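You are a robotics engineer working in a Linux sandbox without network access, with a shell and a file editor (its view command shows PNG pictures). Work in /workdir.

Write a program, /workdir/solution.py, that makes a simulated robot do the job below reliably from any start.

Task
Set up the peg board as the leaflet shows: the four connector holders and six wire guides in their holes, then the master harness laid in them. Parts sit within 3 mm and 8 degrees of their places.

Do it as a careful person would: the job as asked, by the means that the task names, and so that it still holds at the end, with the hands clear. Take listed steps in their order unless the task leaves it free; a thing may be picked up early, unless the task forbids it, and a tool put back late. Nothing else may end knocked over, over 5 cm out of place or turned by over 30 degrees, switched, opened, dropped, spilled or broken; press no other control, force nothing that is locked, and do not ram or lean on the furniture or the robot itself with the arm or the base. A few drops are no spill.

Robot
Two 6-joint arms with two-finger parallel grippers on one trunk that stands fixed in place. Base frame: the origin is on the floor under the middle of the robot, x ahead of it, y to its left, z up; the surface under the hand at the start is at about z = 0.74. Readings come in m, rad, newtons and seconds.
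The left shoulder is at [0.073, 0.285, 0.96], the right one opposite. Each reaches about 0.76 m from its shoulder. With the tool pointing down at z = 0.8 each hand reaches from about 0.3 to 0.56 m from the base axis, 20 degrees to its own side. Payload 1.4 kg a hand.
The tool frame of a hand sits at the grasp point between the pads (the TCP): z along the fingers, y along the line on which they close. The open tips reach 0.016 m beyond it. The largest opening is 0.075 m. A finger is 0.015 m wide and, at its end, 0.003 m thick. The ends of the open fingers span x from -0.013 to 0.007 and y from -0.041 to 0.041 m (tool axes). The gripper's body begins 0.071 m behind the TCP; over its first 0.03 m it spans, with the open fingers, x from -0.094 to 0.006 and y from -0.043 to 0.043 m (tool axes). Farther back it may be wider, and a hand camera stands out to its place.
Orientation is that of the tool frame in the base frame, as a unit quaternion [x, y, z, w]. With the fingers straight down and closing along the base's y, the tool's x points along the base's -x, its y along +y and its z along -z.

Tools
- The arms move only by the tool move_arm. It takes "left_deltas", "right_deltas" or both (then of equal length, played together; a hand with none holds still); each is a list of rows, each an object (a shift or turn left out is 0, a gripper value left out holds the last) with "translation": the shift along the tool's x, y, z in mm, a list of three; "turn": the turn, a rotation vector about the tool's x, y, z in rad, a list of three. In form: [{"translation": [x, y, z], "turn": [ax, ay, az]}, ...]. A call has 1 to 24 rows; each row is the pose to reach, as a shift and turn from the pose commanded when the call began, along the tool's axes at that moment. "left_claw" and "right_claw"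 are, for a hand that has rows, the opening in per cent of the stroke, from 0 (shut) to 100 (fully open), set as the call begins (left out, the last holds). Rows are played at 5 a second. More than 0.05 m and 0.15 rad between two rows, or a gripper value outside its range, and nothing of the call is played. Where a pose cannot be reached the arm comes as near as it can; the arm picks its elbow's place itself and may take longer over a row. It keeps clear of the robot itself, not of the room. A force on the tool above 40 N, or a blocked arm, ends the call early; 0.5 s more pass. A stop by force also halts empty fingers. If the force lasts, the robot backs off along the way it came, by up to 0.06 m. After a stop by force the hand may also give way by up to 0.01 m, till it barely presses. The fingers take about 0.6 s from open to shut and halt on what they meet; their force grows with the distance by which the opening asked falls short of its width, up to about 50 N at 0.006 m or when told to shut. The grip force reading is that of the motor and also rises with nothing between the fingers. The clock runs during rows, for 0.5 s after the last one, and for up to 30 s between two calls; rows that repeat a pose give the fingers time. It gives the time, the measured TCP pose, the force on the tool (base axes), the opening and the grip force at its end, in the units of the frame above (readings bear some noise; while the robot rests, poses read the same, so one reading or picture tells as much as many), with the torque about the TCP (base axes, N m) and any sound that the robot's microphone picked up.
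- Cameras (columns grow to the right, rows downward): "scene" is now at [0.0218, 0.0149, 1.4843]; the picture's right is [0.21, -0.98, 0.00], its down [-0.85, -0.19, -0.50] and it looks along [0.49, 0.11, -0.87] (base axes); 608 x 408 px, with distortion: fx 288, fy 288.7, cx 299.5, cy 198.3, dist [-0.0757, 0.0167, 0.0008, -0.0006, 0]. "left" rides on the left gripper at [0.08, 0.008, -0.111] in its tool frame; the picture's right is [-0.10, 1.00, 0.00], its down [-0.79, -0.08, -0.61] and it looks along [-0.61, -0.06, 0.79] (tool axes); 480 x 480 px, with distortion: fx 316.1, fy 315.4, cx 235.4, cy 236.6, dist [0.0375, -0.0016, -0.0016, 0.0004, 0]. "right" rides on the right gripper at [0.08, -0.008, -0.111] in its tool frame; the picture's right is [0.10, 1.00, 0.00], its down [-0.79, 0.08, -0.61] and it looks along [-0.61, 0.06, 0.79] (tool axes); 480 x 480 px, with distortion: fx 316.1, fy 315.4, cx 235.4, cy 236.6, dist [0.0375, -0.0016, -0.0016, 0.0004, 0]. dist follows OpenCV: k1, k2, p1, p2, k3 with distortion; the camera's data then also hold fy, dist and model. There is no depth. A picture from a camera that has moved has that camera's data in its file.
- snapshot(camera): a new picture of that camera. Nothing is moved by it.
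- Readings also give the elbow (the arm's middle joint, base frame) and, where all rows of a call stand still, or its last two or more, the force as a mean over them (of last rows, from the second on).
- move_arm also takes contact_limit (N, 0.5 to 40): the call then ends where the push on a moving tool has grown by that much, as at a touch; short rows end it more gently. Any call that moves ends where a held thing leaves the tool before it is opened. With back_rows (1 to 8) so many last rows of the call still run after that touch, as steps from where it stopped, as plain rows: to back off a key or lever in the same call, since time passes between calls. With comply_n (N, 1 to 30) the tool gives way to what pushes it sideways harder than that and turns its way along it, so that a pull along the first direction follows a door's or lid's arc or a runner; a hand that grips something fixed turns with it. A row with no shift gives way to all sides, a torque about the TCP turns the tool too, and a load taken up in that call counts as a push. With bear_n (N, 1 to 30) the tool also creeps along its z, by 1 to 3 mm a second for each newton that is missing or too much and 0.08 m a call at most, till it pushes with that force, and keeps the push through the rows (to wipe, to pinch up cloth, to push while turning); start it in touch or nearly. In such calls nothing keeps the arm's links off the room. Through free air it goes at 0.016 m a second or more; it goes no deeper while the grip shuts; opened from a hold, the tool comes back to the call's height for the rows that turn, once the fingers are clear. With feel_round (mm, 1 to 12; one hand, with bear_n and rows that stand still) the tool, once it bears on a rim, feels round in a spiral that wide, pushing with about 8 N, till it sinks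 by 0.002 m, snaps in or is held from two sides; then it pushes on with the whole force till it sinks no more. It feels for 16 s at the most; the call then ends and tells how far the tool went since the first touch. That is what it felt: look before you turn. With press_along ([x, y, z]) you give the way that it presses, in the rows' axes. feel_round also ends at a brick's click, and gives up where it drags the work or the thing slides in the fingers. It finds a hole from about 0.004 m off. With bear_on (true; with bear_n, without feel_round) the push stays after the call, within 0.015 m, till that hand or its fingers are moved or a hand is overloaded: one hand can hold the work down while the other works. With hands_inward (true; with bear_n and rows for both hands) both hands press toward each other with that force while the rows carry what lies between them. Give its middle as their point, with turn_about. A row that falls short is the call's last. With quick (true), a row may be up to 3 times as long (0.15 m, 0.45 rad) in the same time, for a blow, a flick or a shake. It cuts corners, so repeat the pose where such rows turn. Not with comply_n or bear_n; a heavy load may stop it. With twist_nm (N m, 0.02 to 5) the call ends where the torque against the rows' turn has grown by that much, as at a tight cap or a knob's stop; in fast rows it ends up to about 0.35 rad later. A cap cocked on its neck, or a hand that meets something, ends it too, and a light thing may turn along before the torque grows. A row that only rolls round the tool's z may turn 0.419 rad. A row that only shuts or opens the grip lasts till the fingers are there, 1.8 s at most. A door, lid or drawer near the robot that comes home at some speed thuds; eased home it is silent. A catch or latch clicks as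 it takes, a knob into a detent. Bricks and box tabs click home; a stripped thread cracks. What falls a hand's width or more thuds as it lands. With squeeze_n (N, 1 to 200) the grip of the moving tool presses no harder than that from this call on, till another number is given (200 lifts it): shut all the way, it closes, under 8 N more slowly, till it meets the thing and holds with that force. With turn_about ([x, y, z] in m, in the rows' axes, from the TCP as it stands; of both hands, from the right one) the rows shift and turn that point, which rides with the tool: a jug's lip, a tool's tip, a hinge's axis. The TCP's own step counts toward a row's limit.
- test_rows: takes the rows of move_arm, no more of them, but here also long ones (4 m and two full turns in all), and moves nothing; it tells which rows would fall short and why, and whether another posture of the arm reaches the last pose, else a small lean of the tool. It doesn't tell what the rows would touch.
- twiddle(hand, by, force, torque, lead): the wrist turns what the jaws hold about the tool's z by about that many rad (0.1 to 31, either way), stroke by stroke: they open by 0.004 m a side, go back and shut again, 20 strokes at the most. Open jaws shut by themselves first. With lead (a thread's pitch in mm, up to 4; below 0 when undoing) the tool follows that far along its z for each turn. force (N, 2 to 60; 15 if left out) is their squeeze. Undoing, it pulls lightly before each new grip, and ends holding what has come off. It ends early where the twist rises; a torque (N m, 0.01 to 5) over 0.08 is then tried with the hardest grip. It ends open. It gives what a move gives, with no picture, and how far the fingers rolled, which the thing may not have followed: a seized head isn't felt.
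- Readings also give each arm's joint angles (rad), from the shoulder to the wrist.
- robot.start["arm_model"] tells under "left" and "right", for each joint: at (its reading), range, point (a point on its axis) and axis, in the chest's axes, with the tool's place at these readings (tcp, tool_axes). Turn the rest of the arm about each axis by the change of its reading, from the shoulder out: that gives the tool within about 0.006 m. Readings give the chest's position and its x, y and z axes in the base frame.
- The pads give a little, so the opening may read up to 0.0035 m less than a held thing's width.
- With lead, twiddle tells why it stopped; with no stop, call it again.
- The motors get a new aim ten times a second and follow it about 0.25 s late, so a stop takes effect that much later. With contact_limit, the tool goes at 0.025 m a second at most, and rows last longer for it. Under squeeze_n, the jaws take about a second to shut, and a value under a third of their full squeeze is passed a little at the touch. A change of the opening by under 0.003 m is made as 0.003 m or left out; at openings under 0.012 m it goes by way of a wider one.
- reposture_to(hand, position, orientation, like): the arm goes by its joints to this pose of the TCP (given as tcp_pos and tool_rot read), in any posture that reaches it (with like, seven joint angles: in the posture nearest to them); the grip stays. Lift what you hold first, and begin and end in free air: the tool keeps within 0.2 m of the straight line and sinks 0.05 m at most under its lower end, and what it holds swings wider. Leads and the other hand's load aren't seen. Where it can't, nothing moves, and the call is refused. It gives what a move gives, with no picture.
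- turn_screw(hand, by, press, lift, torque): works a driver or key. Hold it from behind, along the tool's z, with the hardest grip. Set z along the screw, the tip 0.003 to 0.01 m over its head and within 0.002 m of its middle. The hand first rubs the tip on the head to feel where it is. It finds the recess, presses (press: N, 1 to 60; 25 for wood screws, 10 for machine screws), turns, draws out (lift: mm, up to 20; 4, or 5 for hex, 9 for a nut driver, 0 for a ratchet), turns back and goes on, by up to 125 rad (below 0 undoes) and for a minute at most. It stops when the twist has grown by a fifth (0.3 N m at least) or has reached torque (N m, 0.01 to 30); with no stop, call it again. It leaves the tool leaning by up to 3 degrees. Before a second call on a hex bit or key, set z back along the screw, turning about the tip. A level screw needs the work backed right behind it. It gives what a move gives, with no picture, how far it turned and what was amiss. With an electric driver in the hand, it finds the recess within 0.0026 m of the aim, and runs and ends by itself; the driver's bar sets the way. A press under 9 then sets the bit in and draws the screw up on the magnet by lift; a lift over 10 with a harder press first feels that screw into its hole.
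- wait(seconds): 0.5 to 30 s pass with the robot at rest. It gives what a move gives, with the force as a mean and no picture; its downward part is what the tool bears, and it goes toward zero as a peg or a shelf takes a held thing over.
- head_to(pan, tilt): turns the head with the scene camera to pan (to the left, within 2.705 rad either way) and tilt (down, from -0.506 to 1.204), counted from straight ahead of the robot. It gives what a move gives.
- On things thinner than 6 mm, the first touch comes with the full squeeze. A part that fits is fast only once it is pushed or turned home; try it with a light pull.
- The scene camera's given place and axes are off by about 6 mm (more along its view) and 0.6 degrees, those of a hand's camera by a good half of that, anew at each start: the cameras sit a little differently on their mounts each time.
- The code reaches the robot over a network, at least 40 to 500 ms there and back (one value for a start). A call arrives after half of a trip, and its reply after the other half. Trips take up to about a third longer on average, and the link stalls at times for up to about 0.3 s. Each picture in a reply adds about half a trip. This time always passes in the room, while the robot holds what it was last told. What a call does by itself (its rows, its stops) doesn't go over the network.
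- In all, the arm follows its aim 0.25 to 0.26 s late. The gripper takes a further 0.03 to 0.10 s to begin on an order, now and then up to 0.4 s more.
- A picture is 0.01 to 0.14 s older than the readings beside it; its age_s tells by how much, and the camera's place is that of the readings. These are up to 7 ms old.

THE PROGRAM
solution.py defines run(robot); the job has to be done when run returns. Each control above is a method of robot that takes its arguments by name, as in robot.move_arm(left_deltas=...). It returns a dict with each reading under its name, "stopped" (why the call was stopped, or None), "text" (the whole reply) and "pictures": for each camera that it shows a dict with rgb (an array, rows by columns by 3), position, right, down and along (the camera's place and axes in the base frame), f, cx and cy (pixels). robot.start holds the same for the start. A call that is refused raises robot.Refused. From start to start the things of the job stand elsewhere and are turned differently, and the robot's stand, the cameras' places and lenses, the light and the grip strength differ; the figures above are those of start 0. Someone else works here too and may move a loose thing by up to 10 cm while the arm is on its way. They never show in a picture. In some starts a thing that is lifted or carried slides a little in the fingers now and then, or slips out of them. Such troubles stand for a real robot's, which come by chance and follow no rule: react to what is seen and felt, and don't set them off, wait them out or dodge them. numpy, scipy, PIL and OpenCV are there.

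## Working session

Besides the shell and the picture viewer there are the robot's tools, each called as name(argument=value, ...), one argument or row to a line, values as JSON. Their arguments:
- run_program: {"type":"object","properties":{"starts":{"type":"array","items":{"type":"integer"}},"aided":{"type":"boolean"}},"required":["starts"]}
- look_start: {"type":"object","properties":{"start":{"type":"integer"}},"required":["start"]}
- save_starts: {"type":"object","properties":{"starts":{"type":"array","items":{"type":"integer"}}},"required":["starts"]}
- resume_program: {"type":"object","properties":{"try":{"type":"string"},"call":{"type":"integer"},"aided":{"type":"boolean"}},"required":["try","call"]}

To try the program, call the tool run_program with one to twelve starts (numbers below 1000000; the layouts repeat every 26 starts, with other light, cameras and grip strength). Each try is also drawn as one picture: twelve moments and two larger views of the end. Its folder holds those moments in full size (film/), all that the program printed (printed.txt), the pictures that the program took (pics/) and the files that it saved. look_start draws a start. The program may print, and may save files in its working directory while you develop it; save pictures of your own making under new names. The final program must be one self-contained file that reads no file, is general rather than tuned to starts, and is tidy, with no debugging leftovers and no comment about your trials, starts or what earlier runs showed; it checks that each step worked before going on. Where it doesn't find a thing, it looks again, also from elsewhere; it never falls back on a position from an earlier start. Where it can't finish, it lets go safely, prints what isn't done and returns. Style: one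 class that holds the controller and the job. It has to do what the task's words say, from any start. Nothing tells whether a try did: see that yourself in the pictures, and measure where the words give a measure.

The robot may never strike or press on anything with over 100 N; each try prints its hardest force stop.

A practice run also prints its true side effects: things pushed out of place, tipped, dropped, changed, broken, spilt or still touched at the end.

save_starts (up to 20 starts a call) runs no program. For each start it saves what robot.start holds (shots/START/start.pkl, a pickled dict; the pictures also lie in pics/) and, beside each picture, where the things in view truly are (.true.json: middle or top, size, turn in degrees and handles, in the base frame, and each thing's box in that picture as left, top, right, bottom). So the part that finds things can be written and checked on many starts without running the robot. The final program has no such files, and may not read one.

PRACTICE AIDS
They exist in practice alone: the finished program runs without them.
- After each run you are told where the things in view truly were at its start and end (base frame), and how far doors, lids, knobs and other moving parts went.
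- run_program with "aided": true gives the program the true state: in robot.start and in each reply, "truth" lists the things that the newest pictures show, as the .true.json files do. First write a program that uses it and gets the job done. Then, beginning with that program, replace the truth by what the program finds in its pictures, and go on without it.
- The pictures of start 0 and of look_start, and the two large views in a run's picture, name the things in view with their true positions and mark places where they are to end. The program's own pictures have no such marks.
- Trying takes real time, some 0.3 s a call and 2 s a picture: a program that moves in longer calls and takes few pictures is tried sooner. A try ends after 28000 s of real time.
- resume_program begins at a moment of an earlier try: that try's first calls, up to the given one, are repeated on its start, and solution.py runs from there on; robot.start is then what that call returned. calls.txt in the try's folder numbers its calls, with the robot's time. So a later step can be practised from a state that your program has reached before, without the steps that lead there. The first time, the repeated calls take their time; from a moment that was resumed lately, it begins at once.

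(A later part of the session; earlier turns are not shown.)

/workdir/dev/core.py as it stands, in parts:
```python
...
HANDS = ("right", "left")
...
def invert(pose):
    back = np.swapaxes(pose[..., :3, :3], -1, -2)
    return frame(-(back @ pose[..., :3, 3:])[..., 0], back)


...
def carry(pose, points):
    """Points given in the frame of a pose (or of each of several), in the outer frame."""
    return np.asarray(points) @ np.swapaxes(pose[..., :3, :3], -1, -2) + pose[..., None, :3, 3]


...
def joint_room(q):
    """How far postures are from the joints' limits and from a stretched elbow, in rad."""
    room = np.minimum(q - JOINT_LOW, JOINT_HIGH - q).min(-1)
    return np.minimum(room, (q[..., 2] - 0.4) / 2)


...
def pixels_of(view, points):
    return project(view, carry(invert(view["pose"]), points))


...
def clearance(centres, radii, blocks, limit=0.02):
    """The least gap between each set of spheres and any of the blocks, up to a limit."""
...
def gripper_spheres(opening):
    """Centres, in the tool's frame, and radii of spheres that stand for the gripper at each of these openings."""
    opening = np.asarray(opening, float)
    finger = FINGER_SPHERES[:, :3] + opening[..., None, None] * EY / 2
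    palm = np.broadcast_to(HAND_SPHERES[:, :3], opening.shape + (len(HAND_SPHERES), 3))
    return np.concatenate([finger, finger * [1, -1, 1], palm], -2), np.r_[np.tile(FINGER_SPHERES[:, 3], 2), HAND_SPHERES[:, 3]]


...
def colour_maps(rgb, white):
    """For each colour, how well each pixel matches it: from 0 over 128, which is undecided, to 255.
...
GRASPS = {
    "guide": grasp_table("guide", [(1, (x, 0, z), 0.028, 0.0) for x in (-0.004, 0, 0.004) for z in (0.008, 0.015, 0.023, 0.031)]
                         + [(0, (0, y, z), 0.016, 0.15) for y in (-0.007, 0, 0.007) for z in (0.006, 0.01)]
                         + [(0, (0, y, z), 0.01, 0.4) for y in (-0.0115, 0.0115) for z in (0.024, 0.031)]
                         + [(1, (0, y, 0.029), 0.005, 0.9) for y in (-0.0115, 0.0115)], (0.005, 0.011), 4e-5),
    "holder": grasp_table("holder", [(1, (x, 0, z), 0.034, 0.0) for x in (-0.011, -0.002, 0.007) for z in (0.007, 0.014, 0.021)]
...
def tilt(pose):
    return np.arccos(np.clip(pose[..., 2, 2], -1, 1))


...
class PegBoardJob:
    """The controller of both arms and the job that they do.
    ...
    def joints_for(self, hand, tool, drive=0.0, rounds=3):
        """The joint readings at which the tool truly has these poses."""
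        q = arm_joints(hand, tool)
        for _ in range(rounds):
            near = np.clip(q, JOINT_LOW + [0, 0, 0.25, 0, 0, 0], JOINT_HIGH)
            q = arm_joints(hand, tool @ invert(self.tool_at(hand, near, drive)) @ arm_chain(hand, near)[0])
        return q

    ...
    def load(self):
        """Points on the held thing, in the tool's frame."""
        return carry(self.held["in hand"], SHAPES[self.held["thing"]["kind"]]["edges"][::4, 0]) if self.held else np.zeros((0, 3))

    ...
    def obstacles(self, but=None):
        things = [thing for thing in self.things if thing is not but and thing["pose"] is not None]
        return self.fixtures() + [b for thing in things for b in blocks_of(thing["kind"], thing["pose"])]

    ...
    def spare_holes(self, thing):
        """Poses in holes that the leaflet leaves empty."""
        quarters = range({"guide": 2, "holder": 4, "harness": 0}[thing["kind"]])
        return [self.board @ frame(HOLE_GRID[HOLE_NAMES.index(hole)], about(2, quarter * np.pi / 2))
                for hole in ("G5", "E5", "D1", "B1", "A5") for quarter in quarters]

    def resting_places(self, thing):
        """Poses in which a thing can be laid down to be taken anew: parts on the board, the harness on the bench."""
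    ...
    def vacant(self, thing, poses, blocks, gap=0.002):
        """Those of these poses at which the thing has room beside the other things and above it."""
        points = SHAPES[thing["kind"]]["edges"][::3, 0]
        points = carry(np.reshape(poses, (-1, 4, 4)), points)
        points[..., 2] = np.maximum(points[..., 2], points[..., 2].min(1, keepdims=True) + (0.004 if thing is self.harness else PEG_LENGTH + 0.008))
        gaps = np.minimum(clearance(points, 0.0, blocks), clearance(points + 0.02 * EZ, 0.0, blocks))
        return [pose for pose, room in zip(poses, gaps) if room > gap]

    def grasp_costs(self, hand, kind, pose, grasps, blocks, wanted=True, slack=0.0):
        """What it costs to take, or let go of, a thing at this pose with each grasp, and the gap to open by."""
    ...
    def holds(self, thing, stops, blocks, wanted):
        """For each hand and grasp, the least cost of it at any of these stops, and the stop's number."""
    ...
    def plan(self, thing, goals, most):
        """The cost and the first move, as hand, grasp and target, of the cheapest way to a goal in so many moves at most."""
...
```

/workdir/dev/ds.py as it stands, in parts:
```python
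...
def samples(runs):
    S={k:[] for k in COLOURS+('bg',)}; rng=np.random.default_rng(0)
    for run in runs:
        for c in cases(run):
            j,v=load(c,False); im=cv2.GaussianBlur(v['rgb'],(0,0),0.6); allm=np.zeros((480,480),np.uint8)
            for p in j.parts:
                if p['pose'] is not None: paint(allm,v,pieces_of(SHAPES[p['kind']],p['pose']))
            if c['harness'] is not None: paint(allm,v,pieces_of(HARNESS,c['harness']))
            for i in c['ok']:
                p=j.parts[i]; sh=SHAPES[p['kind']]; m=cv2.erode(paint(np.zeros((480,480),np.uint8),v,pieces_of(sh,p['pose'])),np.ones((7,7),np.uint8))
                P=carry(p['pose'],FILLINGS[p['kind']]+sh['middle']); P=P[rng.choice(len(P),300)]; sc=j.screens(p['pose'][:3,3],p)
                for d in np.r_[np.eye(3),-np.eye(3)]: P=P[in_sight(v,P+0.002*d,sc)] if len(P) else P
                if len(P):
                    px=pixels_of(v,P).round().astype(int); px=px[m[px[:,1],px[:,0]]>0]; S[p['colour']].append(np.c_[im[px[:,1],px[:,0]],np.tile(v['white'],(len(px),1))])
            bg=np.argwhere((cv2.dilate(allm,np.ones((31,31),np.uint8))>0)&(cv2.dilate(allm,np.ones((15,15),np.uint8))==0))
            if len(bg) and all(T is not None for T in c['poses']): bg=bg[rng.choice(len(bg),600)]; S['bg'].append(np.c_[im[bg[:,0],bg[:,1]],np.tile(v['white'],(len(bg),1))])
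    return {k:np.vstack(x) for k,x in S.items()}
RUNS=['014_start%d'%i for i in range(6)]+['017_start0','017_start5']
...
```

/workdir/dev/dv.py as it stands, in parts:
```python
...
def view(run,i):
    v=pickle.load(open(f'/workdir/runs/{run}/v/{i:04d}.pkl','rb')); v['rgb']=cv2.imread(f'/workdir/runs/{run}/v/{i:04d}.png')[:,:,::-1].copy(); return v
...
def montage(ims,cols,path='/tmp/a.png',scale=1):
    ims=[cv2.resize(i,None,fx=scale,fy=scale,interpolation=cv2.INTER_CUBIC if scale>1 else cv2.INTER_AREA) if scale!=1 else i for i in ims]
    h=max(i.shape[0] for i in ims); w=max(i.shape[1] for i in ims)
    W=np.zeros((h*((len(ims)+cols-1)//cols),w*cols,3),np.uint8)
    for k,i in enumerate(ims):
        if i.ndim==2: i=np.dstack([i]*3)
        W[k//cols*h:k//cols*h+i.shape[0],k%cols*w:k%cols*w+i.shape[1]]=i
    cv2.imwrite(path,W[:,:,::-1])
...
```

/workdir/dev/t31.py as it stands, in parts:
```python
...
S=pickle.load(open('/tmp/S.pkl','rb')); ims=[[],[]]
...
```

```bash
cd /workdir/dev; export OMP_NUM_THREADS=1 OPENBLAS_NUM_THREADS=1; cat dv.py | head -40; cat > st.py <<'EOF'
from dv import *
import sys
def state(run,n=None):
    fs=sorted(glob.glob(f'/workdir/runs/{run}/v/*.pkl')); v=pickle.load(open(fs[-1 if n is None else n-1],'rb'))
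    class R: start={}
    j=PegBoardJob(R); j.board=v['board']; j.stand=v['stand']; j.leaflet=v['leaflet']
    for a,b in zip(j.things,v['things']): a.update(b)
    if 'errors' in v: j.errors=v['errors']
    return j,v
def at(j,T):
    L=invert(j.board)@T; return '(%.0f,%.0f,%.0f t%.0f y%.0f)'%(*L[:3,3]*1000,np.degrees(tilt(L)),np.degrees(np.arctan2(L[1,0],L[0,0])))
EOF
cat > t33.py <<'EOF'
from st import *
for run in ['018_start2','018_start6','018_start9','018_start12']:
    j,v=state(run); t=[p for p in j.parts if p['seat'] is None][0]; T=t['pose']; print(run,T[:3,3],'peg dir',-T[:3,2],'x',T[:3,0],'board',j.board[:3,3])
    G=GRASPS['guide']; tools=T@G['pose']; blocks=j.obstacles(t)
    for hand in HANDS:
        for lr in (0.0008,-0.0007):
            j.least_room=lr
            for slack in (0,1,2.5):
                c,g=j.grasp_costs(hand,'guide',T,G,blocks,slack=slack); print('  ',hand,lr,slack,np.isfinite(c).sum(),'%.1f'%c.min(),sorted(set(G['width'][np.isfinite(c)])),end=' |')
            print()
        q=j.joints_for(hand,tools,rounds=1); jr=joint_room(q); up=tools[:,2,2]<0.2
        cs,r=gripper_spheres(G['width']+0.008); fr=clearance(carry(tools,cs),r,blocks,0.005)
        ok=(jr>0)&(fr>0); print('   reach',(jr>0).sum(),'free',(fr>0).sum(),'both',ok.sum(),'lean',np.degrees(np.arccos(-tools[ok,2,2])).round()[:20],jr[ok].round(2)[:20])
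EOF
python3 t33.py
```

```text
import pickle, glob, numpy as np, cv2
from core import *
np.set_printoptions(precision=4, suppress=True, linewidth=170)
def view(run,i):
    v=pickle.load(open(f'/workdir/runs/{run}/v/{i:04d}.pkl','rb')); v['rgb']=cv2.imread(f'/workdir/runs/{run}/v/{i:04d}.png')[:,:,::-1].copy(); return v
def nviews(run): return len(glob.glob(f'/workdir/runs/{run}/v/*.pkl'))
def montage(ims,cols,path='/tmp/a.png',scale=1):
    ims=[cv2.resize(i,None,fx=scale,fy=scale,interpolation=cv2.INTER_CUBIC if scale>1 else cv2.INTER_AREA) if scale!=1 else i for i in ims]
    h=max(i.shape[0] for i in ims); w=max(i.shape[1] for i in ims)
    W=np.zeros((h*((len(ims)+cols-1)//cols),w*cols,3),np.uint8)
    for k,i in enumerate(ims):
        if i.ndim==2: i=np.dstack([i]*3)
        W[k//cols*h:k//cols*h+i.shape[0],k%cols*w:k%cols*w+i.shape[1]]=i
    cv2.imwrite(path,W[:,:,::-1])
def rect(v,T,o,eu,ev,ur,vr,res,grid=0.01,gamma=1.0,lab=2):
    """rectify onto the plane o+u*eu+v*ev (in frame T)"""
    us=np.arange(ur[0],ur[1],res); vs=np.arange(vr[0],vr[1],res)
    P=np.asarray(o)+us[None,:,None]*np.asarray(eu)+vs[:,None,None]*np.asarray(ev)
    px=pixels_of(v,carry(T,P.reshape(-1,3))).reshape(len(vs),len(us),2)
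    im=cv2.remap(v['rgb'],px.astype(np.float32),None,cv2.INTER_CUBIC)
    im=(255*(im/255.)**gamma).astype(np.uint8)
    if grid:
        ov=im.copy()
        for k in range(int(np.ceil(ur[0]/grid)),int(ur[1]/grid)+1):
            x=int(round((k*grid-ur[0])/res)); cv2.line(ov,(x,0),(x,len(vs)),(0,255,255) if k%5 else (255,0,255),1)
        for k in range(int(np.ceil(vr[0]/grid)),int(vr[1]/grid)+1):
            y=int(round((k*grid-vr[0])/res)); cv2.line(ov,(0,y),(len(us),y),(0,255,255) if k%5 else (255,0,255),1)
        im=cv2.addWeighted(im,0.7,ov,0.3,0)
        for k in range(int(np.ceil(ur[0]/grid)),int(ur[1]/grid)+1):
            if k%lab==0: cv2.putText(im,'%.0f'%(k*grid*1000),(int((k*grid-ur[0])/res)-8,12),0,0.36,(255,255,0),1)
        for k in range(int(np.ceil(vr[0]/grid)),int(vr[1]/grid)+1):
            if k%lab==0: cv2.putText(im,'%.0f'%(k*grid*1000),(0,int((k*grid-vr[0])/res)+4),0,0.36,(255,255,0),1)
    return im
def recal(run):
    V=[view(run,i) for i in range(1,nviews(run)+1)]
    class R: start={}
    j=PegBoardJob(R); j.board=V[-1]['board']
    for h in HANDS:
        vs=[v for v in V if v['camera']==h and v['fixed']]
        if not vs: continue
018_start2 [ 0.4309 -0.5537  0.7541] peg dir [-0.3696  0.9292 -0.0037] x [ 0.9292  0.3696 -0.0004] board [ 0.4335 -0.0776  0.76  ]
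   right 0.0008 0 84 0.2 [np.float64(0.01), np.float64(0.016)] |   right 0.0008 1 96 0.2 [np.float64(0.01), np.float64(0.016)] |   right 0.0008 2.5 106 0.2 [np.float64(0.01), np.float64(0.016)] |
   right -0.0007 0 96 0.2 [np.float64(0.01), np.float64(0.016)] |   right -0.0007 1 96 0.2 [np.float64(0.01), np.float64(0.016)] |   right -0.0007 2.5 117 0.2 [np.float64(0.01), np.float64(0.016)] |
   reach 294 free 187 both 100 lean [23. 15.  8.  0.  7. 23. 15.  8.  0.  7. 45. 38. 38. 30. 30. 23. 23. 15. 15.  8.] [0.64 0.55 0.45 0.34 0.17 0.63 0.54 0.44 0.32 0.14 0.84 0.78 0.77 0.71 0.7  0.63 0.63 0.55 0.55 0.45]
   left 0.0008 0 0 inf [] |   left 0.0008 1 0 inf [] |   left 0.0008 2.5 0 inf [] |
   left -0.0007 0 0 inf [] |   left -0.0007 1 0 inf [] |   left -0.0007 2.5 0 inf [] |
   reach 0 free 187 both 0 lean [] []
018_start6 [ 0.6103 -0.1052  0.7474] peg dir [-0.5466  0.8374 -0.0053] x [-0.0022 -0.0077 -1.    ] board [0.4295 0.0309 0.76  ]
   right 0.0008 0 0 inf [] |   right 0.0008 1 0 inf [] |   right 0.0008 2.5 0 inf [] |
   right -0.0007 0 0 inf [] |   right -0.0007 1 0 inf [] |   right -0.0007 2.5 0 inf [] |
   reach 355 free 124 both 0 lean [] []
   left 0.0008 0 0 inf [] |   left 0.0008 1 0 inf [] |   left 0.0008 2.5 0 inf [] |
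   left -0.0007 0 0 inf [] |   left -0.0007 1 0 inf [] |   left -0.0007 2.5 0 inf [] |
   reach 419 free 124 both 0 lean [] []
018_start9 [ 0.7047 -0.2989  0.753 ] peg dir [-0. -0. -1.] x [-0.9922 -0.1248  0.    ] board [ 0.424 -0.077  0.76 ]
   right 0.0008 0 44 0.4 [np.float64(0.005), np.float64(0.028)] |   right 0.0008 1 44 0.4 [np.float64(0.005), np.float64(0.028)] |   right 0.0008 2.5 47 0.4 [np.float64(0.005), np.float64(0.028)] |
   right -0.0007 0 44 0.4 [np.float64(0.005), np.float64(0.028)] |   right -0.0007 1 47 0.4 [np.float64(0.005), np.float64(0.028)] |   right -0.0007 2.5 48 0.4 [np.float64(0.005), np.float64(0.028)] |
   reach 247 free 1103 both 67 lean [45. 45. 37. 45. 45. 37. 52. 52. 45. 45. 37. 52. 52. 45. 45. 37. 45. 45. 37. 37.] [0.28 0.25 0.04 0.28 0.25 0.03 0.4  0.38 0.27 0.25 0.02 0.4  0.38 0.27 0.25 0.01 0.3  0.28 0.09 0.05]
   left 0.0008 0 0 inf [] |   left 0.0008 1 0 inf [] |   left 0.0008 2.5 0 inf [] |
   left -0.0007 0 0 inf [] |   left -0.0007 1 0 inf [] |   left -0.0007 2.5 0 inf [] |
   reach 0 free 1103 both 0 lean [] []
018_start12 [ 0.653  -0.0219  0.7531] peg dir [-0.9992  0.0407 -0.001 ] x [0.0407 0.9992 0.001 ] board [ 0.4748 -0.0097  0.76  ]
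   right 0.0008 0 0 inf [] |   right 0.0008 1 0 inf [] |   right 0.0008 2.5 0 inf [] |
   right -0.0007 0 0 inf [] |   right -0.0007 1 0 inf [] |   right -0.0007 2.5 0 inf [] |
   reach 722 free 102 both 5 lean [45. 45. 45. 45. 45.] [0.07 0.02 0.07 0.02 0.02]
   left 0.0008 0 0 inf [] |   left 0.0008 1 0 inf [] |   left 0.0008 2.5 0 inf [] |
   left -0.0007 0 0 inf [] |   left -0.0007 1 0 inf [] |   left -0.0007 2.5 0 inf [] |
   reach 609 free 102 both 0 lean [] []
```

```bash
cd /workdir/dev; export OMP_NUM_THREADS=1 OPENBLAS_NUM_THREADS=1; cat > t34.py <<'EOF'
from st import *
for run in ['018_start2','018_start9']:
    j,v=state(run); t=[p for p in j.parts if p['seat'] is None][0]; T=t['pose']; print(run,t['moves'],t['failed'],at(j,T),[at(j,g) for g in j.goals(t).values()])
    blocks=j.obstacles(t); any_=dict.fromkeys(HANDS,True); G=GRASPS['guide']
    goals=j.vacant(t,list(j.goals(t).values()),blocks,0.001); print(' vacant goals',len(goals))
    fin=j.holds(t,[(0,g) for g in goals],blocks,any_); print(' finish',{h:np.isfinite(fin[h][0]).sum() for h in HANDS})
    hold=j.holds(t,[(0,T)],blocks,any_); held={h:np.isfinite(hold[h][0]) for h in HANDS}
    print(' held',[(int(G['width'][g]*1000),mm) for g in np.flatnonzero(held['right'])[::4] for mm in [(1000*G['pose'][g][:3,3]).round().tolist()]])
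    for P in j.vacant(t,j.spare_holes(t)+j.resting_places(t),blocks,0.0035):
        r=j.holds(t,[(0,P)],blocks,held); n=sum(np.isfinite(r[h][0]).sum() for h in HANDS)
        e=j.holds(t,[(0,P)],blocks,{h:np.isfinite(fin[h][0]) for h in HANDS})
        if n or tilt(P)<0.1: print('  ',at(j,P),n,sum(np.isfinite(e[h][0]).sum() for h in HANDS),end=';')
    print(); print(j.plan(t,goals,3)[0])
EOF
python3 t34.py; grep -n -E "TAKE|TROUBLE|STOCK|stock|insert|lay" ../runs/018_start2/log.txt | cut -c1-140 | head -70
```

```text
018_start2 0 [] (-7,-476,-6 t90 y21) ['(-50,-50,0 t0 y0)']
 vacant goals 1
 finish {'right': np.int64(402), 'left': np.int64(171)}
 held [(16, [-0.0, 3.0, 3.0]), (16, [-0.0, 3.0, 9.0]), (16, [-0.0, 4.0, 3.0]), (16, [-0.0, 4.0, 4.0]), (16, [-0.0, 4.0, 5.0]), (16, [-0.0, 8.0, 4.0]), (16, [-0.0, 10.0, 6.0]), (16, [-0.0, 10.0, 9.0]), (16, [-0.0, 14.0, -1.0]), (16, [-0.0, 16.0, 1.0]), (16, [-0.0, 17.0, 3.0]), (16, [-0.0, 17.0, 6.0]), (16, [-0.0, 15.0, 4.0]), (16, [-0.0, 17.0, 6.0]), (16, [-0.0, 17.0, 9.0]), (10, [-0.0, 21.0, 19.0]), (10, [-0.0, 22.0, 21.0]), (10, [-0.0, 22.0, 24.0]), (10, [-0.0, 20.0, 25.0]), (10, [-0.0, 21.0, 27.0]), (10, [-0.0, 22.0, 30.0])]
   (100,-150,0 t0 y0) 0 285;   (100,-150,0 t0 y90) 0 233;   (100,-50,0 t0 y0) 0 259;   (100,-50,0 t0 y90) 0 174;   (-100,-0,0 t0 y0) 0 375;   (-100,-0,0 t0 y90) 0 263;   (-100,100,0 t0 y0) 0 321;   (-100,100,0 t0 y90) 0 259;   (100,150,0 t0 y0) 0 221;   (100,150,0 t0 y90) 0 78;
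inf
018_start9 0 [] (281,-222,-7 t0 y-173) ['(50,50,0 t0 y0)']
 vacant goals 1
 finish {'right': np.int64(238), 'left': np.int64(171)}
 held [(28, [3.0, -0.0, 15.0]), (28, [4.0, -0.0, 29.0]), (28, [4.0, -0.0, 37.0]), (28, [7.0, -0.0, 15.0]), (28, [8.0, -0.0, 29.0]), (28, [8.0, -0.0, 37.0]), (28, [11.0, -0.0, 15.0]), (28, [12.0, -0.0, 29.0]), (28, [12.0, -0.0, 37.0]), (5, [8.0, -12.0, 35.0]), (5, [8.0, 11.0, 35.0])]
   (100,-150,0 t0 y0) 0 236;   (100,-150,0 t0 y90) 0 153;   (100,-50,0 t0 y0) 0 198;   (100,-50,0 t0 y90) 0 151;   (-100,0,0 t0 y0) 0 209;   (-100,0,0 t0 y90) 0 153;   (-100,100,0 t0 y0) 0 218;   (-100,100,0 t0 y90) 0 169;   (100,150,0 t0 y0) 0 249;   (100,150,0 t0 y90) 0 85;
inf
3:[49 89] STOCK
15:[103 178] stock done; missing [] True True
16:[103 178] TAKE red1 (186,-312,-7 t0 y-26) right g280 w34 lean 30>30 to (0,-150,0 t0 y90) cpu 20
22:[120 216]  insert (0,-150,0 t0 y90)
28:[137 237] TAKE yellow2 (181,1,-7 t0 y-134) right g950 w34 lean 37>38 to (100,50,0 t0 y180) cpu 22
34:[151 257]  insert (100,50,0 t0 y180)
40:[164 274] TAKE blue0 (-32,-407,-4 t90 y80) right g76 w34 lean 15>27 to (-68,82,12 t48 y45) cpu 26
46:[181 305]  lay (-68,82,12 t48 y45)
52:[196 328] TAKE blue0 (-67,84,12 t48 y44) left g282 w34 lean 26>22 to (0,150,0 t0 y-90) cpu 27
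58:[214 360]  insert (0,150,0 t0 y-90)
64:[231 381] TAKE green3 (-170,-176,-4 t90 y69) right g507 w34 lean 7>8 to (-75,82,16 t90 y-90) cpu 30
70:[250 415]  lay (-75,82,16 t90 y-90)
76:[265 440] STOCK
80:[277 464] stock done; missing [] True True
81:[277 464] TAKE green3 (-74,83,16 t90 y-110) right g490 w34 lean 52>38 to (-100,-150,0 t0 y90) cpu 35
87:[289 485] TROUBLE RuntimeError('the right arm was stopped on its way')
88:[289 485] STOCK
100:[389 668] stock done; missing ['green3'] True True
101:[389 668] TAKE orange6 (25,-204,-7 t0 y55) right g576 w28 lean 0>0 to (0,0,0 t0 y90) cpu 54
107:[406 700]  insert (0,0,0 t0 y90)
113:[423 721] TAKE orange4 (31,-469,-6 t0 y-85) right g478 w28 lean 8>8 to (0,-100,0 t0 y90) cpu 56
119:[440 751]  insert (0,-100,0 t0 y90)
125:[452 768] TAKE orange5 (153,-440,-6 t0 y18) right g280 w28 lean 30>30 to (0,100,0 t0 y90) cpu 57
131:[466 790]  insert (0,100,0 t0 y90)
153:[541 876] TROUBLE RuntimeError('the peg does not go into its hole')
155:[545 881]  insert (0,100,0 t0 y90)
177:[612 960] TROUBLE RuntimeError('the peg does not go into its hole')
179:[616 965]  insert (0,100,0 t0 y90)
201:[695 1062] TROUBLE RuntimeError('the peg does not go into its hole')
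203:[699 1069]  insert (100,-150,0 t0 y0)
209:[713 1088] STOCK
221:[809 1267] stock done; missing ['green3'] True True
222:[809 1267] TAKE orange5 (100,-150,0 t0 y-1) right g286 w28 lean 7>8 to (-100,-100,0 t0 y90) cpu 79
228:[827 1300]  insert (-100,-100,0 t0 y90)
234:[842 1318] TAKE orange9 (181,-167,-7 t0 y-105) right g3635 w10 lean 30>30 to (50,50,0 t0 y0) cpu 80
240:[857 1343]  insert (50,50,0 t0 y0)
246:[871 1362] TAKE orange7 (205,-78,-7 t0 y99) right g3761 w10 lean 38>38 to (0,100,0 t0 y90) cpu 81
252:[886 1384]  insert (0,100,0 t0 y90)
258:[903 1405] TROUBLE RuntimeError('no way was found for the green holder, the orange guide')
259:[903 1405] STOCK
270:[986 1559] stock done; missing [] True True
271:[986 1559] TAKE green3 (-33,61,17 t90 y-91) left g2086 w36 lean 8>51 to (-75,65,12 t46 y180) cpu 100
277:[1004 1599]  lay (-75,65,12 t46 y180)
283:[1022 1632] TAKE green3 (-73,66,12 t46 y-179) right g1922 w36 lean 39>8 to (-100,-150,0 t0 y90) cpu 103
289:[1037 1658]  insert (-100,-150,0 t0 y90)
298:[1061 1688] TROUBLE RuntimeError('no way was found for the orange guide')
299:[1061 1688] STOCK
300:[1063 1693] stock done; missing [] True True
301:[1063 1693] TROUBLE RuntimeError('no way was found for the orange guide')
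302:[1063 1693] STOCK
303:[1064 1693] stock done; missing [] True True
304:[1064 1693] TROUBLE RuntimeError('no way was found for the orange guide')
305:[1064 1693] STOCK
306:[1065 1693] stock done; missing [] True True
307:[1065 1693] TROUBLE RuntimeError('no way was found for the orange guide')
308:[1065 1693] STOCK
309:[1066 1693] stock done; missing [] True True
310:[1066 1693] TROUBLE RuntimeError('no way was found for the orange guide')
311:[1066 1693] STOCK
312:[1067 1693] stock done; missing [] True True
313:[1067 1693] TROUBLE RuntimeError('no way was found for the orange guide')
314:[1067 1693] STOCK
315:[1068 1693] stock done; missing [] True True
316:[1068 1693] TROUBLE RuntimeError('no way was found for the orange guide')
317:[1068 1693] STOCK
318:[1069 1693] stock done; missing [] True True
319:[1069 1693] TROUBLE RuntimeError('no way was found for the orange guide')
320:[1069 1693] STOCK
321:[1070 1693] stock done; missing [] True True
322:[1070 1693] TROUBLE RuntimeError('no way was found for the orange guide')
```

```bash
cd /workdir/dev; sed -n '70,100p;131,140p;209,221p;259,270p' ../runs/018_start2/log.txt | cut -c1-180
```

```text
[250 415]  lay (-75,82,16 t90 y-90)
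[252 417]   hold v77 1 w33.5 0.58 0.59 chg [-0.0, -0.0, 0.1] [0.0, -0.1, 0.1] TRUE err [0.1, 0.6, -0.0] tilt 90/89 yaw 69/-88
[255 422]   pushed [[0.2, -0.9, -0.7], [0.5, -0.4, -0.4], [-0.2, 0.2, -0.6], [1.0, 1.4, 3.0]] [0.0, 0.6, 5.2]
[265 440] survey 1 spots, views 78 - 80 cpu 31
[265 440]  identify green3 [-75.7, 74.3] share 0.35 lead 0.01 (-70,83,3 t102 y-178) TRUE err [6.4, 0.6, -16.9] tilt 102/90 yaw -178/-90
[265 440]  note green3 False seat None 
[265 440] STOCK
[277 464] survey 1 spots, views 82 - 85 cpu 34
[277 464]  identify green3 [-85.8, 66.1] share 0.73 lead 0.26 (-74,83,16 t90 y-110) TRUE err [0.0, -0.2, 0.1] tilt 90/90 yaw -110/-90
[277 464]  note green3 (-74,83,16 t90 y-110) seat None TRUE err [0.0, -0.2, 0.1] tilt 90/90 yaw -110/-90
[277 464] stock done; missing [] True True
[277 464] TAKE green3 (-74,83,16 t90 y-110) right g490 w34 lean 52>38 to (-100,-150,0 t0 y90) cpu 35
[280 471]   confirm v86 0 [0.52] moved [-1.0, 0.6, -0.2] 0.4 deg TRUE err [-1.0, 0.4, -0.1] tilt 90/90 yaw 119/-90
[283 475]   confirm v87 1 [0.56] moved [0.8, 0.5, 0.0] 0.4 deg TRUE err [-0.1, 0.9, -0.1] tilt 90/90 yaw 102/-90
[286 480]   grip w33.5 glides [[-0.6, 0.2, 1.6], [0.2, 1.4, 0.9], [0.2, 1.0, 0.5], [0.1, 0.8, -0.2]]
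[288 483]   hold v88 1 w33.5 0.89 False chg [-0.4, 0.1, 0.4] [-0.2, 0.7, 0.1] TRUE err [0.0, 0.5, -0.4] tilt 89/90 yaw -90/55
[289 485] STOP move_arm stopped in row 4 (right hand): the held thing left the tool; the commanded pose is now the measured one []
[289 485] TROUBLE RuntimeError('the right arm was stopped on its way')
[289 485] STOCK
[302 510] survey 1 spots, views 90 - 93 cpu 37
[302 510]  identify green3 [-29.5, 69.0] share 0.29 lead 0.03 (-19,70,-2 t62 y-32) TRUE err [1.2, 1.0, -17.6] tilt 62/90 yaw -32/-88
[310 523] survey 1 spots, views 94 - 97 cpu 40
[310 523]  identify green3 [-29.5, 69.0] share 0.31 lead 0.01 (-34,73,14 t116 y109) TRUE err [-1.5, -0.3, -5.7] tilt 116/90 yaw 109/-88
[359 611] survey 55 spots, views 98 - 120 cpu 45
[371 634] survey 1 spots, views 121 - 124 cpu 46
[371 634]  identify green3 [-29.5, 69.0] share 0.32 lead 0.05 (-32,69,-3 t81 y76) TRUE err [-1.4, 0.6, -16.6] tilt 81/90 yaw 76/-88
[371 634]  identify green3 [96.9, 523.1] share 0.00 lead 0.00 False 
[389 668] survey 2 spots, views 125 - 132 cpu 50
[389 668]  identify green3 [-29.5, 69.0] share 0.41 lead 0.03 (-34,73,15 t117 y110) TRUE err [-1.8, 0.6, -5.6] tilt 117/90 yaw 110/-88
[389 668]  identify green3 [96.9, 523.1] share 0.00 lead 0.00 False 
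[389 668] stock done; missing ['green3'] True True
[466 790]  insert (0,100,0 t0 y90)
[468 792]   hold v149 1 w27.4 0.65 0.68 chg [-0.1, 0.0, 0.1] [-0.1, -0.2, -0.0] TRUE err [0.0, -0.7, 0.7] tilt 0/0 yaw 90/90
[476 802]   land 6 steps [2.1, 2.6, 5.5]
[477 803]   pushed [[3.4, 5.9, 9.2]] [-0.1, 0.3, 6.0]
[481 807]   hold v150 1 w27.4 0.65 0.69 chg [-0.1, -0.0, 0.3] [-0.2, 0.0, 0.0] TRUE err [0.1, -0.0, 0.0] tilt 1/0 yaw 90/90
[487 814]   land 4 steps [2.9, 3.3, 1.6]
[488 815]   pushed [[4.1, 4.0, 9.0]] [2.1, 0.7, 6.9]
[492 819]   hold v151 1 w27.4 0.78 False chg [-0.1, 0.0, 0.1] [-0.0, -0.0, -0.0] TRUE err [-0.3, -0.4, 0.5] tilt 0/1 yaw 90/90
[496 824]   land 2 steps [2.2, 2.9, 4.7]
[497 825]   pushed [[3.4, 6.0, 8.5]] [-0.3, 1.1, 4.3]
[713 1088] STOCK
[724 1108] survey 1 spots, views 176 - 179 cpu 64
[724 1108]  identify green3 [-28.2, 59.1] share 0.63 lead 0.24 (-33,61,17 t90 y-92) TRUE err [0.3, -0.1, 0.1] tilt 90/90 yaw -92/-91
[733 1125] survey 1 spots, views 180 - 183 cpu 66
[733 1125]  identify green3 [-28.2, 59.1] share 0.53 lead 0.21 (-33,61,17 t89 y-91) TRUE err [0.3, -0.1, -0.0] tilt 89/90 yaw -91/-91
[781 1207] survey 55 spots, views 184 - 206 cpu 71
[791 1229] survey 1 spots, views 207 - 210 cpu 71
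[791 1229]  identify green3 [-28.2, 59.1] share 0.32 lead 0.04 (-18,56,3 t70 y-42) TRUE err [2.2, -2.5, -13.2] tilt 70/90 yaw -42/-91
[791 1229]  identify green3 [91.9, 522.7] share 0.00 lead 0.00 False 
[809 1267] survey 2 spots, views 211 - 218 cpu 76
[809 1267]  identify green3 [-28.2, 59.1] share 0.39 lead 0.01 (-14,67,0 t61 y177) TRUE err [7.2, 2.6, -11.9] tilt 61/90 yaw 177/-91
[809 1267]  identify green3 [91.9, 522.7] share 0.00 lead 0.00 False 
[809 1267] stock done; missing ['green3'] True True
[903 1405] STOCK
[916 1430] survey 1 spots, views 238 - 241 cpu 83
[916 1430]  identify green3 [-28.3, 59.1] share 0.30 lead 0.05 (-9,74,6 t121 y28) TRUE err [11.1, 7.9, -12.7] tilt 121/90 yaw 28/-91
[925 1448] survey 1 spots, views 242 - 245 cpu 86
[925 1448]  identify green3 [-28.3, 59.1] share 0.41 lead 0.04 (-35,61,15 t117 y-89) TRUE err [-2.6, 0.5, -5.0] tilt 117/90 yaw -89/-91
[974 1534] survey 55 spots, views 246 - 268 cpu 92
[986 1559] survey 1 spots, views 269 - 272 cpu 92
[986 1559]  identify green3 [-28.3, 59.1] share 0.41 lead 0.08 (-35,62,15 t115 y-89) TRUE err [-2.8, 0.7, -5.1] tilt 115/90 yaw -89/-91
[986 1559]  identify green3 [85.4, 523.7] share 0.00 lead 0.00 False 
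[986 1559]  identify green3 [-33.1, 84.4] share 0.68 lead 0.22 (-33,61,17 t90 y-91) TRUE err [0.1, 0.1, 0.2] tilt 90/90 yaw -91/-91
[986 1559]  note green3 (-33,61,17 t90 y-91) seat None TRUE err [0.1, 0.1, 0.2] tilt 90/90 yaw -91/-91
[986 1559] stock done; missing [] True True
```

```bash
cd /workdir/dev; grep -n -B9 -A22 "TROUBLE" ../runs/018_start7/log.txt | cut -c1-180 | sed -n '1,75p'
```

```text
12-[97 178]  identify orange7 [131.1, -420.7] share 0.94 lead 1.26 (136,-417,-7 t0 y36) TRUE err [-0.3, -0.8, 0.5] tilt 0/0 yaw 36/-144
13-[97 178]  identify orange8 [188.4, -172.4] share 0.95 lead 1.10 (191,-166,-7 t0 y-121) TRUE err [-0.3, 0.3, 0.2] tilt 0/0 yaw -121/59
14-[97 178]  identify orange9 [-153.8, -200.0] share 0.88 lead 1.11 (-153,-196,-7 t0 y-0) TRUE err [0.4, -0.2, 0.2] tilt 0/0 yaw -0/0
15-[97 178] stock done; missing [] True True
16-[97 178] TAKE red1 (51,-466,-6 t0 y73) right g192 w34 lean 0>0 to (0,-150,0 t0 y90) cpu 24
17-[100 195]   confirm v43 0 [0.94] moved [0.6, -0.3, -0.0] 0.0 deg TRUE err [0.2, -1.4, 0.6] tilt 0/0 yaw 73/73
18-[103 199]   confirm v44 0 [0.93] moved [-0.5, 0.3, -0.2] 0.1 deg TRUE err [-0.3, -1.2, 0.3] tilt 0/0 yaw 73/73
19-[106 204]   grip w33.6 glides [[-1.3, 1.9, -0.2], [0.1, 0.3, -0.6], [0.3, -0.4, 0.1]]
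20-[107 208] STOP move_arm stopped in row 13 (right hand): the held thing left the tool; the commanded pose is now the measured one []
21:[107 208] TROUBLE RuntimeError('the right arm was stopped')
22-[107 208] STOCK
23-[119 232] survey 1 spots, views 46 - 49 cpu 26
24-[119 232]  identify red1 [15.4, -518.1] share 0.96 lead 0.30 (32,-512,-1 t90 y177) TRUE err [0.5, -0.5, 0.2] tilt 90/90 yaw 177/45
25-[119 232]  note red1 (32,-512,-1 t90 y177) seat None TRUE err [0.5, -0.5, 0.2] tilt 90/90 yaw 177/45
26-[119 232] stock done; missing [] True True
27-[119 232] TAKE green3 (-31,-474,-8 t46 y168) right g2890 w36 lean 9>38 to (-100,-150,0 t0 y90) cpu 27
28-[122 238]   confirm v50 0 [0.91] moved [-0.2, 0.7, -0.2] 0.7 deg TRUE err [-0.3, -0.7, 0.3] tilt 46/46 yaw 168/168
29-[125 241]   confirm v51 0 [0.85] moved [0.4, 0.2, -0.2] 0.2 deg TRUE err [0.2, -0.5, 0.1] tilt 46/46 yaw 168/168
30-[128 247]   grip w35.4 glides [[0.3, -0.4, 0.1], [1.2, -0.8, 0.9], [1.1, -0.5, -0.0], [0.3, -0.9, 0.7]]
31-[130 250]   hold v52 0 w35.4 0.9 False chg [-0.4, 0.1, 0.5] [0.1, 1.0, 0.2] TRUE err [0.4, -0.3, -0.3] tilt 45/46 yaw 168/168
32-[133 256]   hold v53 1 w35.4 0.7 0.87 chg [-3.1, 0.9, 4.3] [-0.5, 0.7, -0.5] TRUE err [-0.8, 1.4, -5.1] tilt 1/1 yaw 90/90
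33-[133 256]  insert (-100,-150,0 t0 y90)
34-[135 259]   hold v54 1 w35.4 0.86 False chg [-0.1, 0.2, 0.2] [0.1, -0.2, -0.1] TRUE err [0.0, 1.6, -5.7] tilt 0/2 yaw 90/90
35-[141 266]   land 4 steps [-0.5, 0.1, -3.3]
36-[143 269]   pushed [[-0.5, 0.4, 0.0], [-0.4, 0.3, 0.2]] [-3.4, -0.7, 2.4]
37-[148 276]   confirm v55 1 [0.96] moved [0.1, 0.0, 0.3] 0.7 deg TRUE err [0.2, 0.0, 0.3] tilt 0/0 yaw 91/91
38-[148 276]  note green3 (-100,-150,0 t0 y91) seat 3 TRUE err [0.2, 0.0, 0.3] tilt 0/0 yaw 91/91
39-[148 276] TAKE yellow2 (187,101,-7 t0 y15) left g280 w34 lean 30>30 to (-100,0,0 t0 y-90) cpu 35
40-[153 295]   confirm v56 0 [0.94] moved [-0.3, 0.9, 0.7] 0.1 deg TRUE err [-0.2, 0.5, 0.9] tilt 0/0 yaw 15/15
41-[156 299]   confirm v57 0 [0.95] moved [-0.5, -0.6, 0.1] 0.2 deg TRUE err [-0.8, -0.0, 1.0] tilt 0/0 yaw 14/15
42-[159 304]   grip w33.3 glides [[-0.5, 0.2, 1.7], [-2.0, 0.8, -1.4], [-1.0, 0.1, -0.7], [0.6, -0.8, -0.3]]
43-[161 308]   hold v58 0 w33.3 0.83 False chg [-0.1, -0.0, 0.4] [-0.0, 0.4, -0.1] TRUE err [-1.0, -0.2, 0.8] tilt 1/1 yaw 15/15
--
53-[185 348]   confirm v63 1 [0.93] moved [0.2, 0.1, -0.1] 0.0 deg TRUE err [0.1, -0.1, 0.2] tilt 0/0 yaw -90/-90
54-[189 355]   grip w33.3 glides [[-0.6, -2.5, -0.4], [-0.5, 0.3, 1.6], [-0.2, 0.3, 0.3], [-0.9, -1.0, 0.4]]
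55-[191 358]   hold v64 1 w33.3 0.89 False chg [0.4, 0.3, -0.1] [0.0, -0.3, 0.0] TRUE err [-0.0, -0.3, 0.0] tilt 0/0 yaw -90/-90
56-[194 363]   hold v65 1 w33.3 0.77 0.77 chg [0.1, -0.0, -0.1] [0.0, 0.7, 0.0] TRUE err [-0.6, 0.5, -0.0] tilt 1/1 yaw -180/-180
57-[194 363]  insert (100,50,0 t0 y180)
58-[196 365]   hold v66 1 w33.3 0.9 False chg [-0.1, -0.0, -0.1] [0.1, -0.0, 0.0] TRUE err [-0.5, 0.3, 0.4] tilt 1/0 yaw -180/-180
59-[200 370]   land 2 steps [2.5, 1.5, 3.9]
60-[201 372]   pushed [[2.0, 1.9, 11.9]] [1.0, 2.4, 9.2]
61-[205 376]   hold v67 1 w33.0 0.35 0.86 chg [2.4, 0.0, 5.8] [0.0, 1.4, 0.3] TRUE err [0.0, 0.2, 0.2] tilt 1/1 yaw 180/-180
62:[205 376] TROUBLE RuntimeError('the holder has slid in the fingers')
63-[209 381]   hold v68 0 w33.0 0.77 0.77 chg [-0.0, -0.0, 0.0] [-0.0, 0.3, 0.1] TRUE err [-0.3, -0.7, -0.9] tilt 1/0 yaw 180/-180
64-[209 381]  insert (100,50,0 t0 y180)
65-[211 384]   hold v69 1 w33.0 0.89 False chg [0.0, -0.0, -0.0] [-0.0, -0.3, -0.0] TRUE err [-0.1, 0.1, -0.1] tilt 0/0 yaw 180/180
66-[215 389]   land 2 steps [-0.3, -0.2, -3.9]
67-[217 392]   pushed [[-0.2, -0.2, -0.6], [0.1, 0.1, 5.0]] [0.0, -0.5, 5.7]
68-[222 399]   confirm v70 0 [0.95] moved [0.2, 0.4, 0.7] 0.1 deg TRUE err [0.2, 0.4, 0.7] tilt 0/0 yaw -180/-180
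69-[222 399]  note yellow2 (100,50,1 t0 y-180) seat 2 TRUE err [0.2, 0.4, 0.7] tilt 0/0 yaw -180/-180
70-[222 399] STOCK
71-[225 406] stock done; missing [] True True
72-[225 406] TAKE red1 (32,-512,-1 t90 y177) right g1174 w34 lean 8>42 to (-25,-116,13 t40 y-90) cpu 44
73-[228 417]   confirm v72 0 [0.93] moved [0.1, -0.4, 0.3] 0.4 deg TRUE err [0.6, -0.9, 0.5] tilt 90/90 yaw -129/45
74-[231 421]   confirm v73 1 [0.94] moved [0.4, -0.3, 0.2] 0.2 deg TRUE err [1.0, -1.2, 0.7] tilt 91/90 yaw -126/45
75-[235 428]   grip w33.0 glides [[2.5, 0.7, 1.9], [1.1, 0.6, -0.1], [0.5, 0.6, 1.6], [0.4, -0.5, 0.3]]
76-[237 431]   hold v74 1 w33.0 0.94 False chg [-0.2, 0.2, 0.0] [-0.2, 0.4, 0.1] TRUE err [0.1, -2.3, 0.9] tilt 90/90 yaw -91/-100
77-[241 439]   hold v75 1 w33.0 0.93 False chg [0.4, -0.1, 1.9] [0.0, -1.7, 0.1] TRUE err [0.7, -0.3, 1.2] tilt 42/43 yaw -90/-90
78-[241 439]  lay (-25,-116,13 t40 y-90)
79-[243 441]   hold v76 1 w33.0 0.95 False chg [-0.1, 0.0, 0.6] [-0.1, -0.9, 0.1] TRUE err [0.4, -0.1, 0.4] tilt 41/41 yaw -90/-90
80-[248 449]   pushed [[0.4, 0.0, -0.5], [0.5, -0.5, 1.5], [-0.7, -0.1, -0.1], [-0.8, 0.5, 3.2]] [-1.2, -1.4, 4.4]
81-[259 471] survey 1 spots, views 77 - 79 cpu 45
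82-[259 471]  identify red1 [-25.7, -109.8] share 0.93 lead 0.30 (-25,-115,13 t40 y-90) TRUE err [-0.3, -0.2, 0.2] tilt 40/40 yaw -90/-90
83-[259 471]  note red1 (-25,-115,13 t40 y-90) seat None TRUE err [-0.3, -0.2, 0.2] tilt 40/40 yaw -90/-90
84-[259 471] TAKE red1 (-25,-115,13 t40 y-90) right g382 w34 lean 33>8 to (0,-150,0 t0 y90) cpu 46
```

```bash
cd /workdir/dev; export OMP_NUM_THREADS=1 OPENBLAS_NUM_THREADS=1; cat > t35.py <<'EOF'
from st import *
run='018_start2'; ims=[]
j,v=state(run,93); P=j.board[:3,3]+[-0.033,0.065,0.017]
ids=[90,91,92,93,94,95]
for i in ids:
    u=view(run,i); m=colour_maps(u['rgb'],u['white']); px=pixels_of(u,[P])[0]
    cr=lambda im:cv2.resize(cv2.getRectSubPix(im,(131,131),tuple(map(float,px))),(300,300),interpolation=cv2.INTER_NEAREST)
    ims.append((cr(u['rgb']),cr(m['green']))); print(u['camera'],u['white'],u['fixed'])
montage([a for a,b in ims]+[b for a,b in ims],6)
EOF
python3 t35.py
```

```text
right [212.  201.  187.5] True
right [212.   201.   187.25] True
right [212. 201. 187.] True
right [212.  200.5 186.5] True
right [212. 200. 186.] True
right [210.  198.  184.5] True
```

View /tmp/a.png

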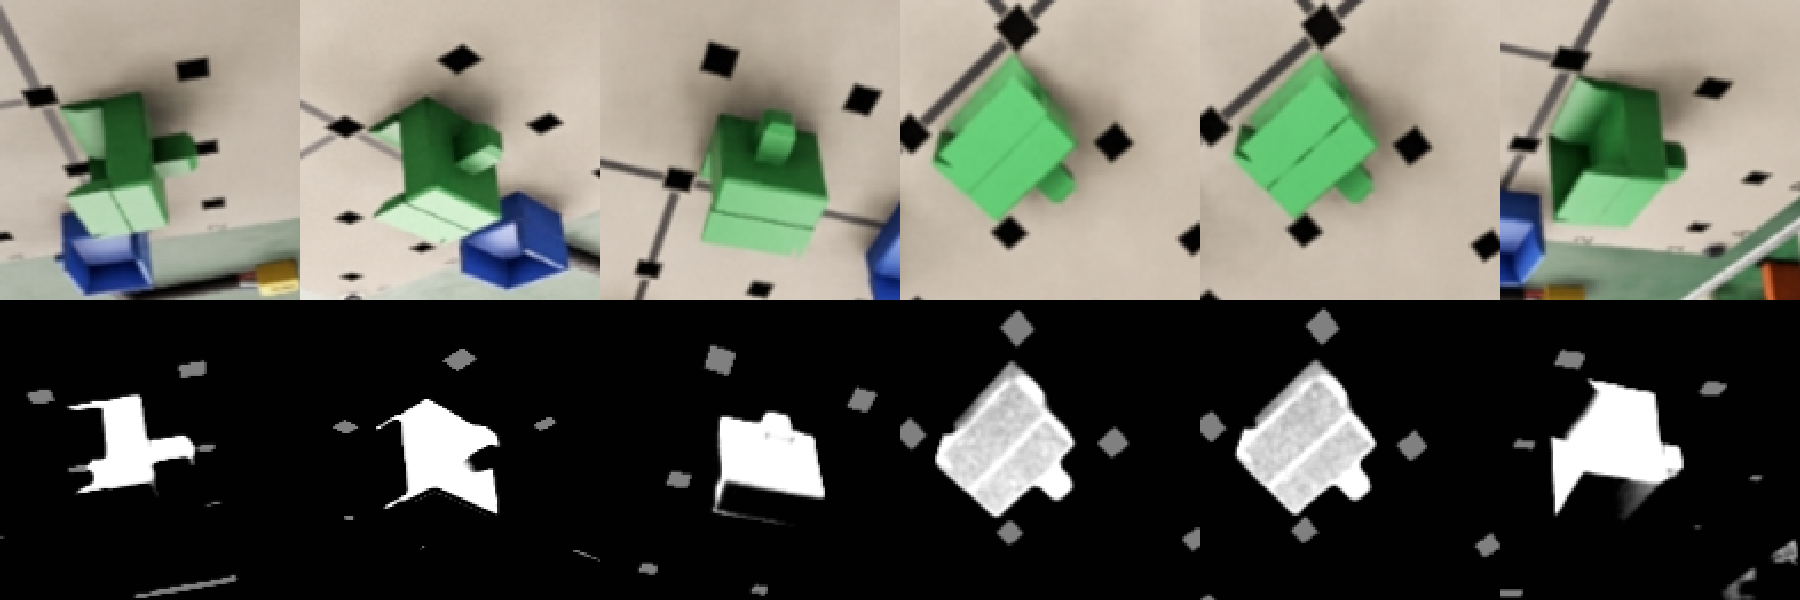

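```bash
cd /workdir/dev; export OMP_NUM_THREADS=1 OPENBLAS_NUM_THREADS=1; cat t31.py; sed -i "s/^RUNS=.*/RUNS=['014_start%d'%i for i in range(6)]+['017_start0','017_start5']+['018_start%d'%i for i in range(1,13)]/" ds.py; cat > t36.py <<'EOF'
from ds import *
from multiprocessing import Pool
def f(r): return samples([r])
if __name__=='__main__':
    with Pool(2) as P: R=P.map(f,RUNS,1)
    pickle.dump(dict(zip(RUNS,R)),open('/tmp/SR.pkl','wb')); S={k:np.vstack([r[k] for r in R]) for k in R[0]}; pickle.dump(S,open('/tmp/S.pkl','wb')); print({k:len(x) for k,x in S.items()})
EOF
sed -i 's/return {k:np.vstack(x) for k,x in S.items()}/return {k:np.vstack(x+[np.zeros((0,6))]) for k,x in S.items()}/' ds.py; time python3 t36.py
```

```text
from dv import *
S=pickle.load(open('/tmp/S.pkl','rb')); ims=[[],[]]
for k,x in S.items():
    rgb,w=x[:,:3],x[:,3:]; lev=w.mean(1,keepdims=True); im=(rgb*lev/w).astype(np.float32); h,_,val=cv2.cvtColor(im[None],cv2.COLOR_RGB2HSV)[0].T; h=(h+60)%360-60; pur=(val-im.min(1))/(val+15)
    for r,(a,ra,b,rb) in enumerate(((h,(-60,260),pur,(0,1)),(rgb.max(1),(0,256),pur,(0,1)))):
        H=np.histogram2d(b,a,(300,320) if r==0 else (300,128),(rb,ra))[0][::-1]; H=cv2.resize(H,(320,300),interpolation=cv2.INTER_NEAREST)
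        I=cv2.applyColorMap((255*np.log1p(H)/np.log1p(H.max())).astype(np.uint8),cv2.COLORMAP_INFERNO)[:,:,::-1].copy()
        for g in (range(-60,260,20) if r==0 else range(0,256,32)):
            xx=int((g-ra[0])/(ra[1]-ra[0])*320); I[:,xx]=np.maximum(I[:,xx],45)
            if r or g%40==0: cv2.putText(I,str(g),(xx,296),0,0.33,(255,255,255),1)
        for g in range(1,10): I[300-g*30]=np.maximum(I[300-g*30],45); cv2.putText(I,'.%d'%g,(0,300-g*30),0,0.33,(255,255,255),1)
        cv2.putText(I,k,(200,14),0,0.5,(0,255,255),1); ims[r].append(I)
montage(ims[0]+ims[1],6)
{'blue': 99254, 'red': 104527, 'yellow': 104638, 'green': 108751, 'orange': 438653, 'bg': 1009800}
real	0m26.240s
user	0m41.664s
sys	0m1.712s
```

```bash
cd /workdir/dev; export OMP_NUM_THREADS=1 OPENBLAS_NUM_THREADS=1; cat > t37.py <<'EOF'
from dv import *
S=pickle.load(open('/tmp/S.pkl','rb')); ims=[[],[]]
def feats(x):
    rgb,w=x[:,:3],x[:,3:]; lev=w.mean(1,keepdims=True); im=(rgb*lev/w).astype(np.float32); h,_,val=cv2.cvtColor(im[None],cv2.COLOR_RGB2HSV)[0].T; h=(h+60)%360-60; pur=(val-im.min(1))/(val+8); return h,pur,val/lev[:,0]
for k in ('green','bg','blue','yellow'):
    h,pur,val=feats(S[k] if k!='yellow' else S['yellow']); sel=(h>85)&(h<165) if k in('green','bg') else h>-99
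    for r,(a,ra,b,rb) in enumerate(((h,(60,200) if k in('green','bg') else (160,260) if k=='blue' else (10,90),pur,(0,1)),(val[sel],(0,1.5),pur[sel],(0,1)))):
        H=np.histogram2d(b,a,(150,140),(rb,ra))[0][::-1]; H=cv2.resize(H,(420,400),interpolation=cv2.INTER_NEAREST)
        I=cv2.applyColorMap((255*np.log1p(H)/np.log1p(H.max())).astype(np.uint8),cv2.COLORMAP_INFERNO)[:,:,::-1].copy()
        for g in np.arange(ra[0],ra[1],10 if r==0 else 0.1):
            xx=int((g-ra[0])/(ra[1]-ra[0])*420); I[:,xx]=np.maximum(I[:,xx],45); cv2.putText(I,('%d' if r==0 else '%.1f')%g,(xx,396),0,0.33,(255,255,255),1)
        for g in range(1,10): I[400-g*40]=np.maximum(I[400-g*40],45); cv2.putText(I,'.%d'%g,(0,400-g*40),0,0.33,(255,255,255),1)
        cv2.putText(I,k,(300,14),0,0.5,(0,255,255),1); ims[r].append(I)
montage(ims[0]+ims[1],4)
EOF
python3 t37.py
```

```text
(no output)
```

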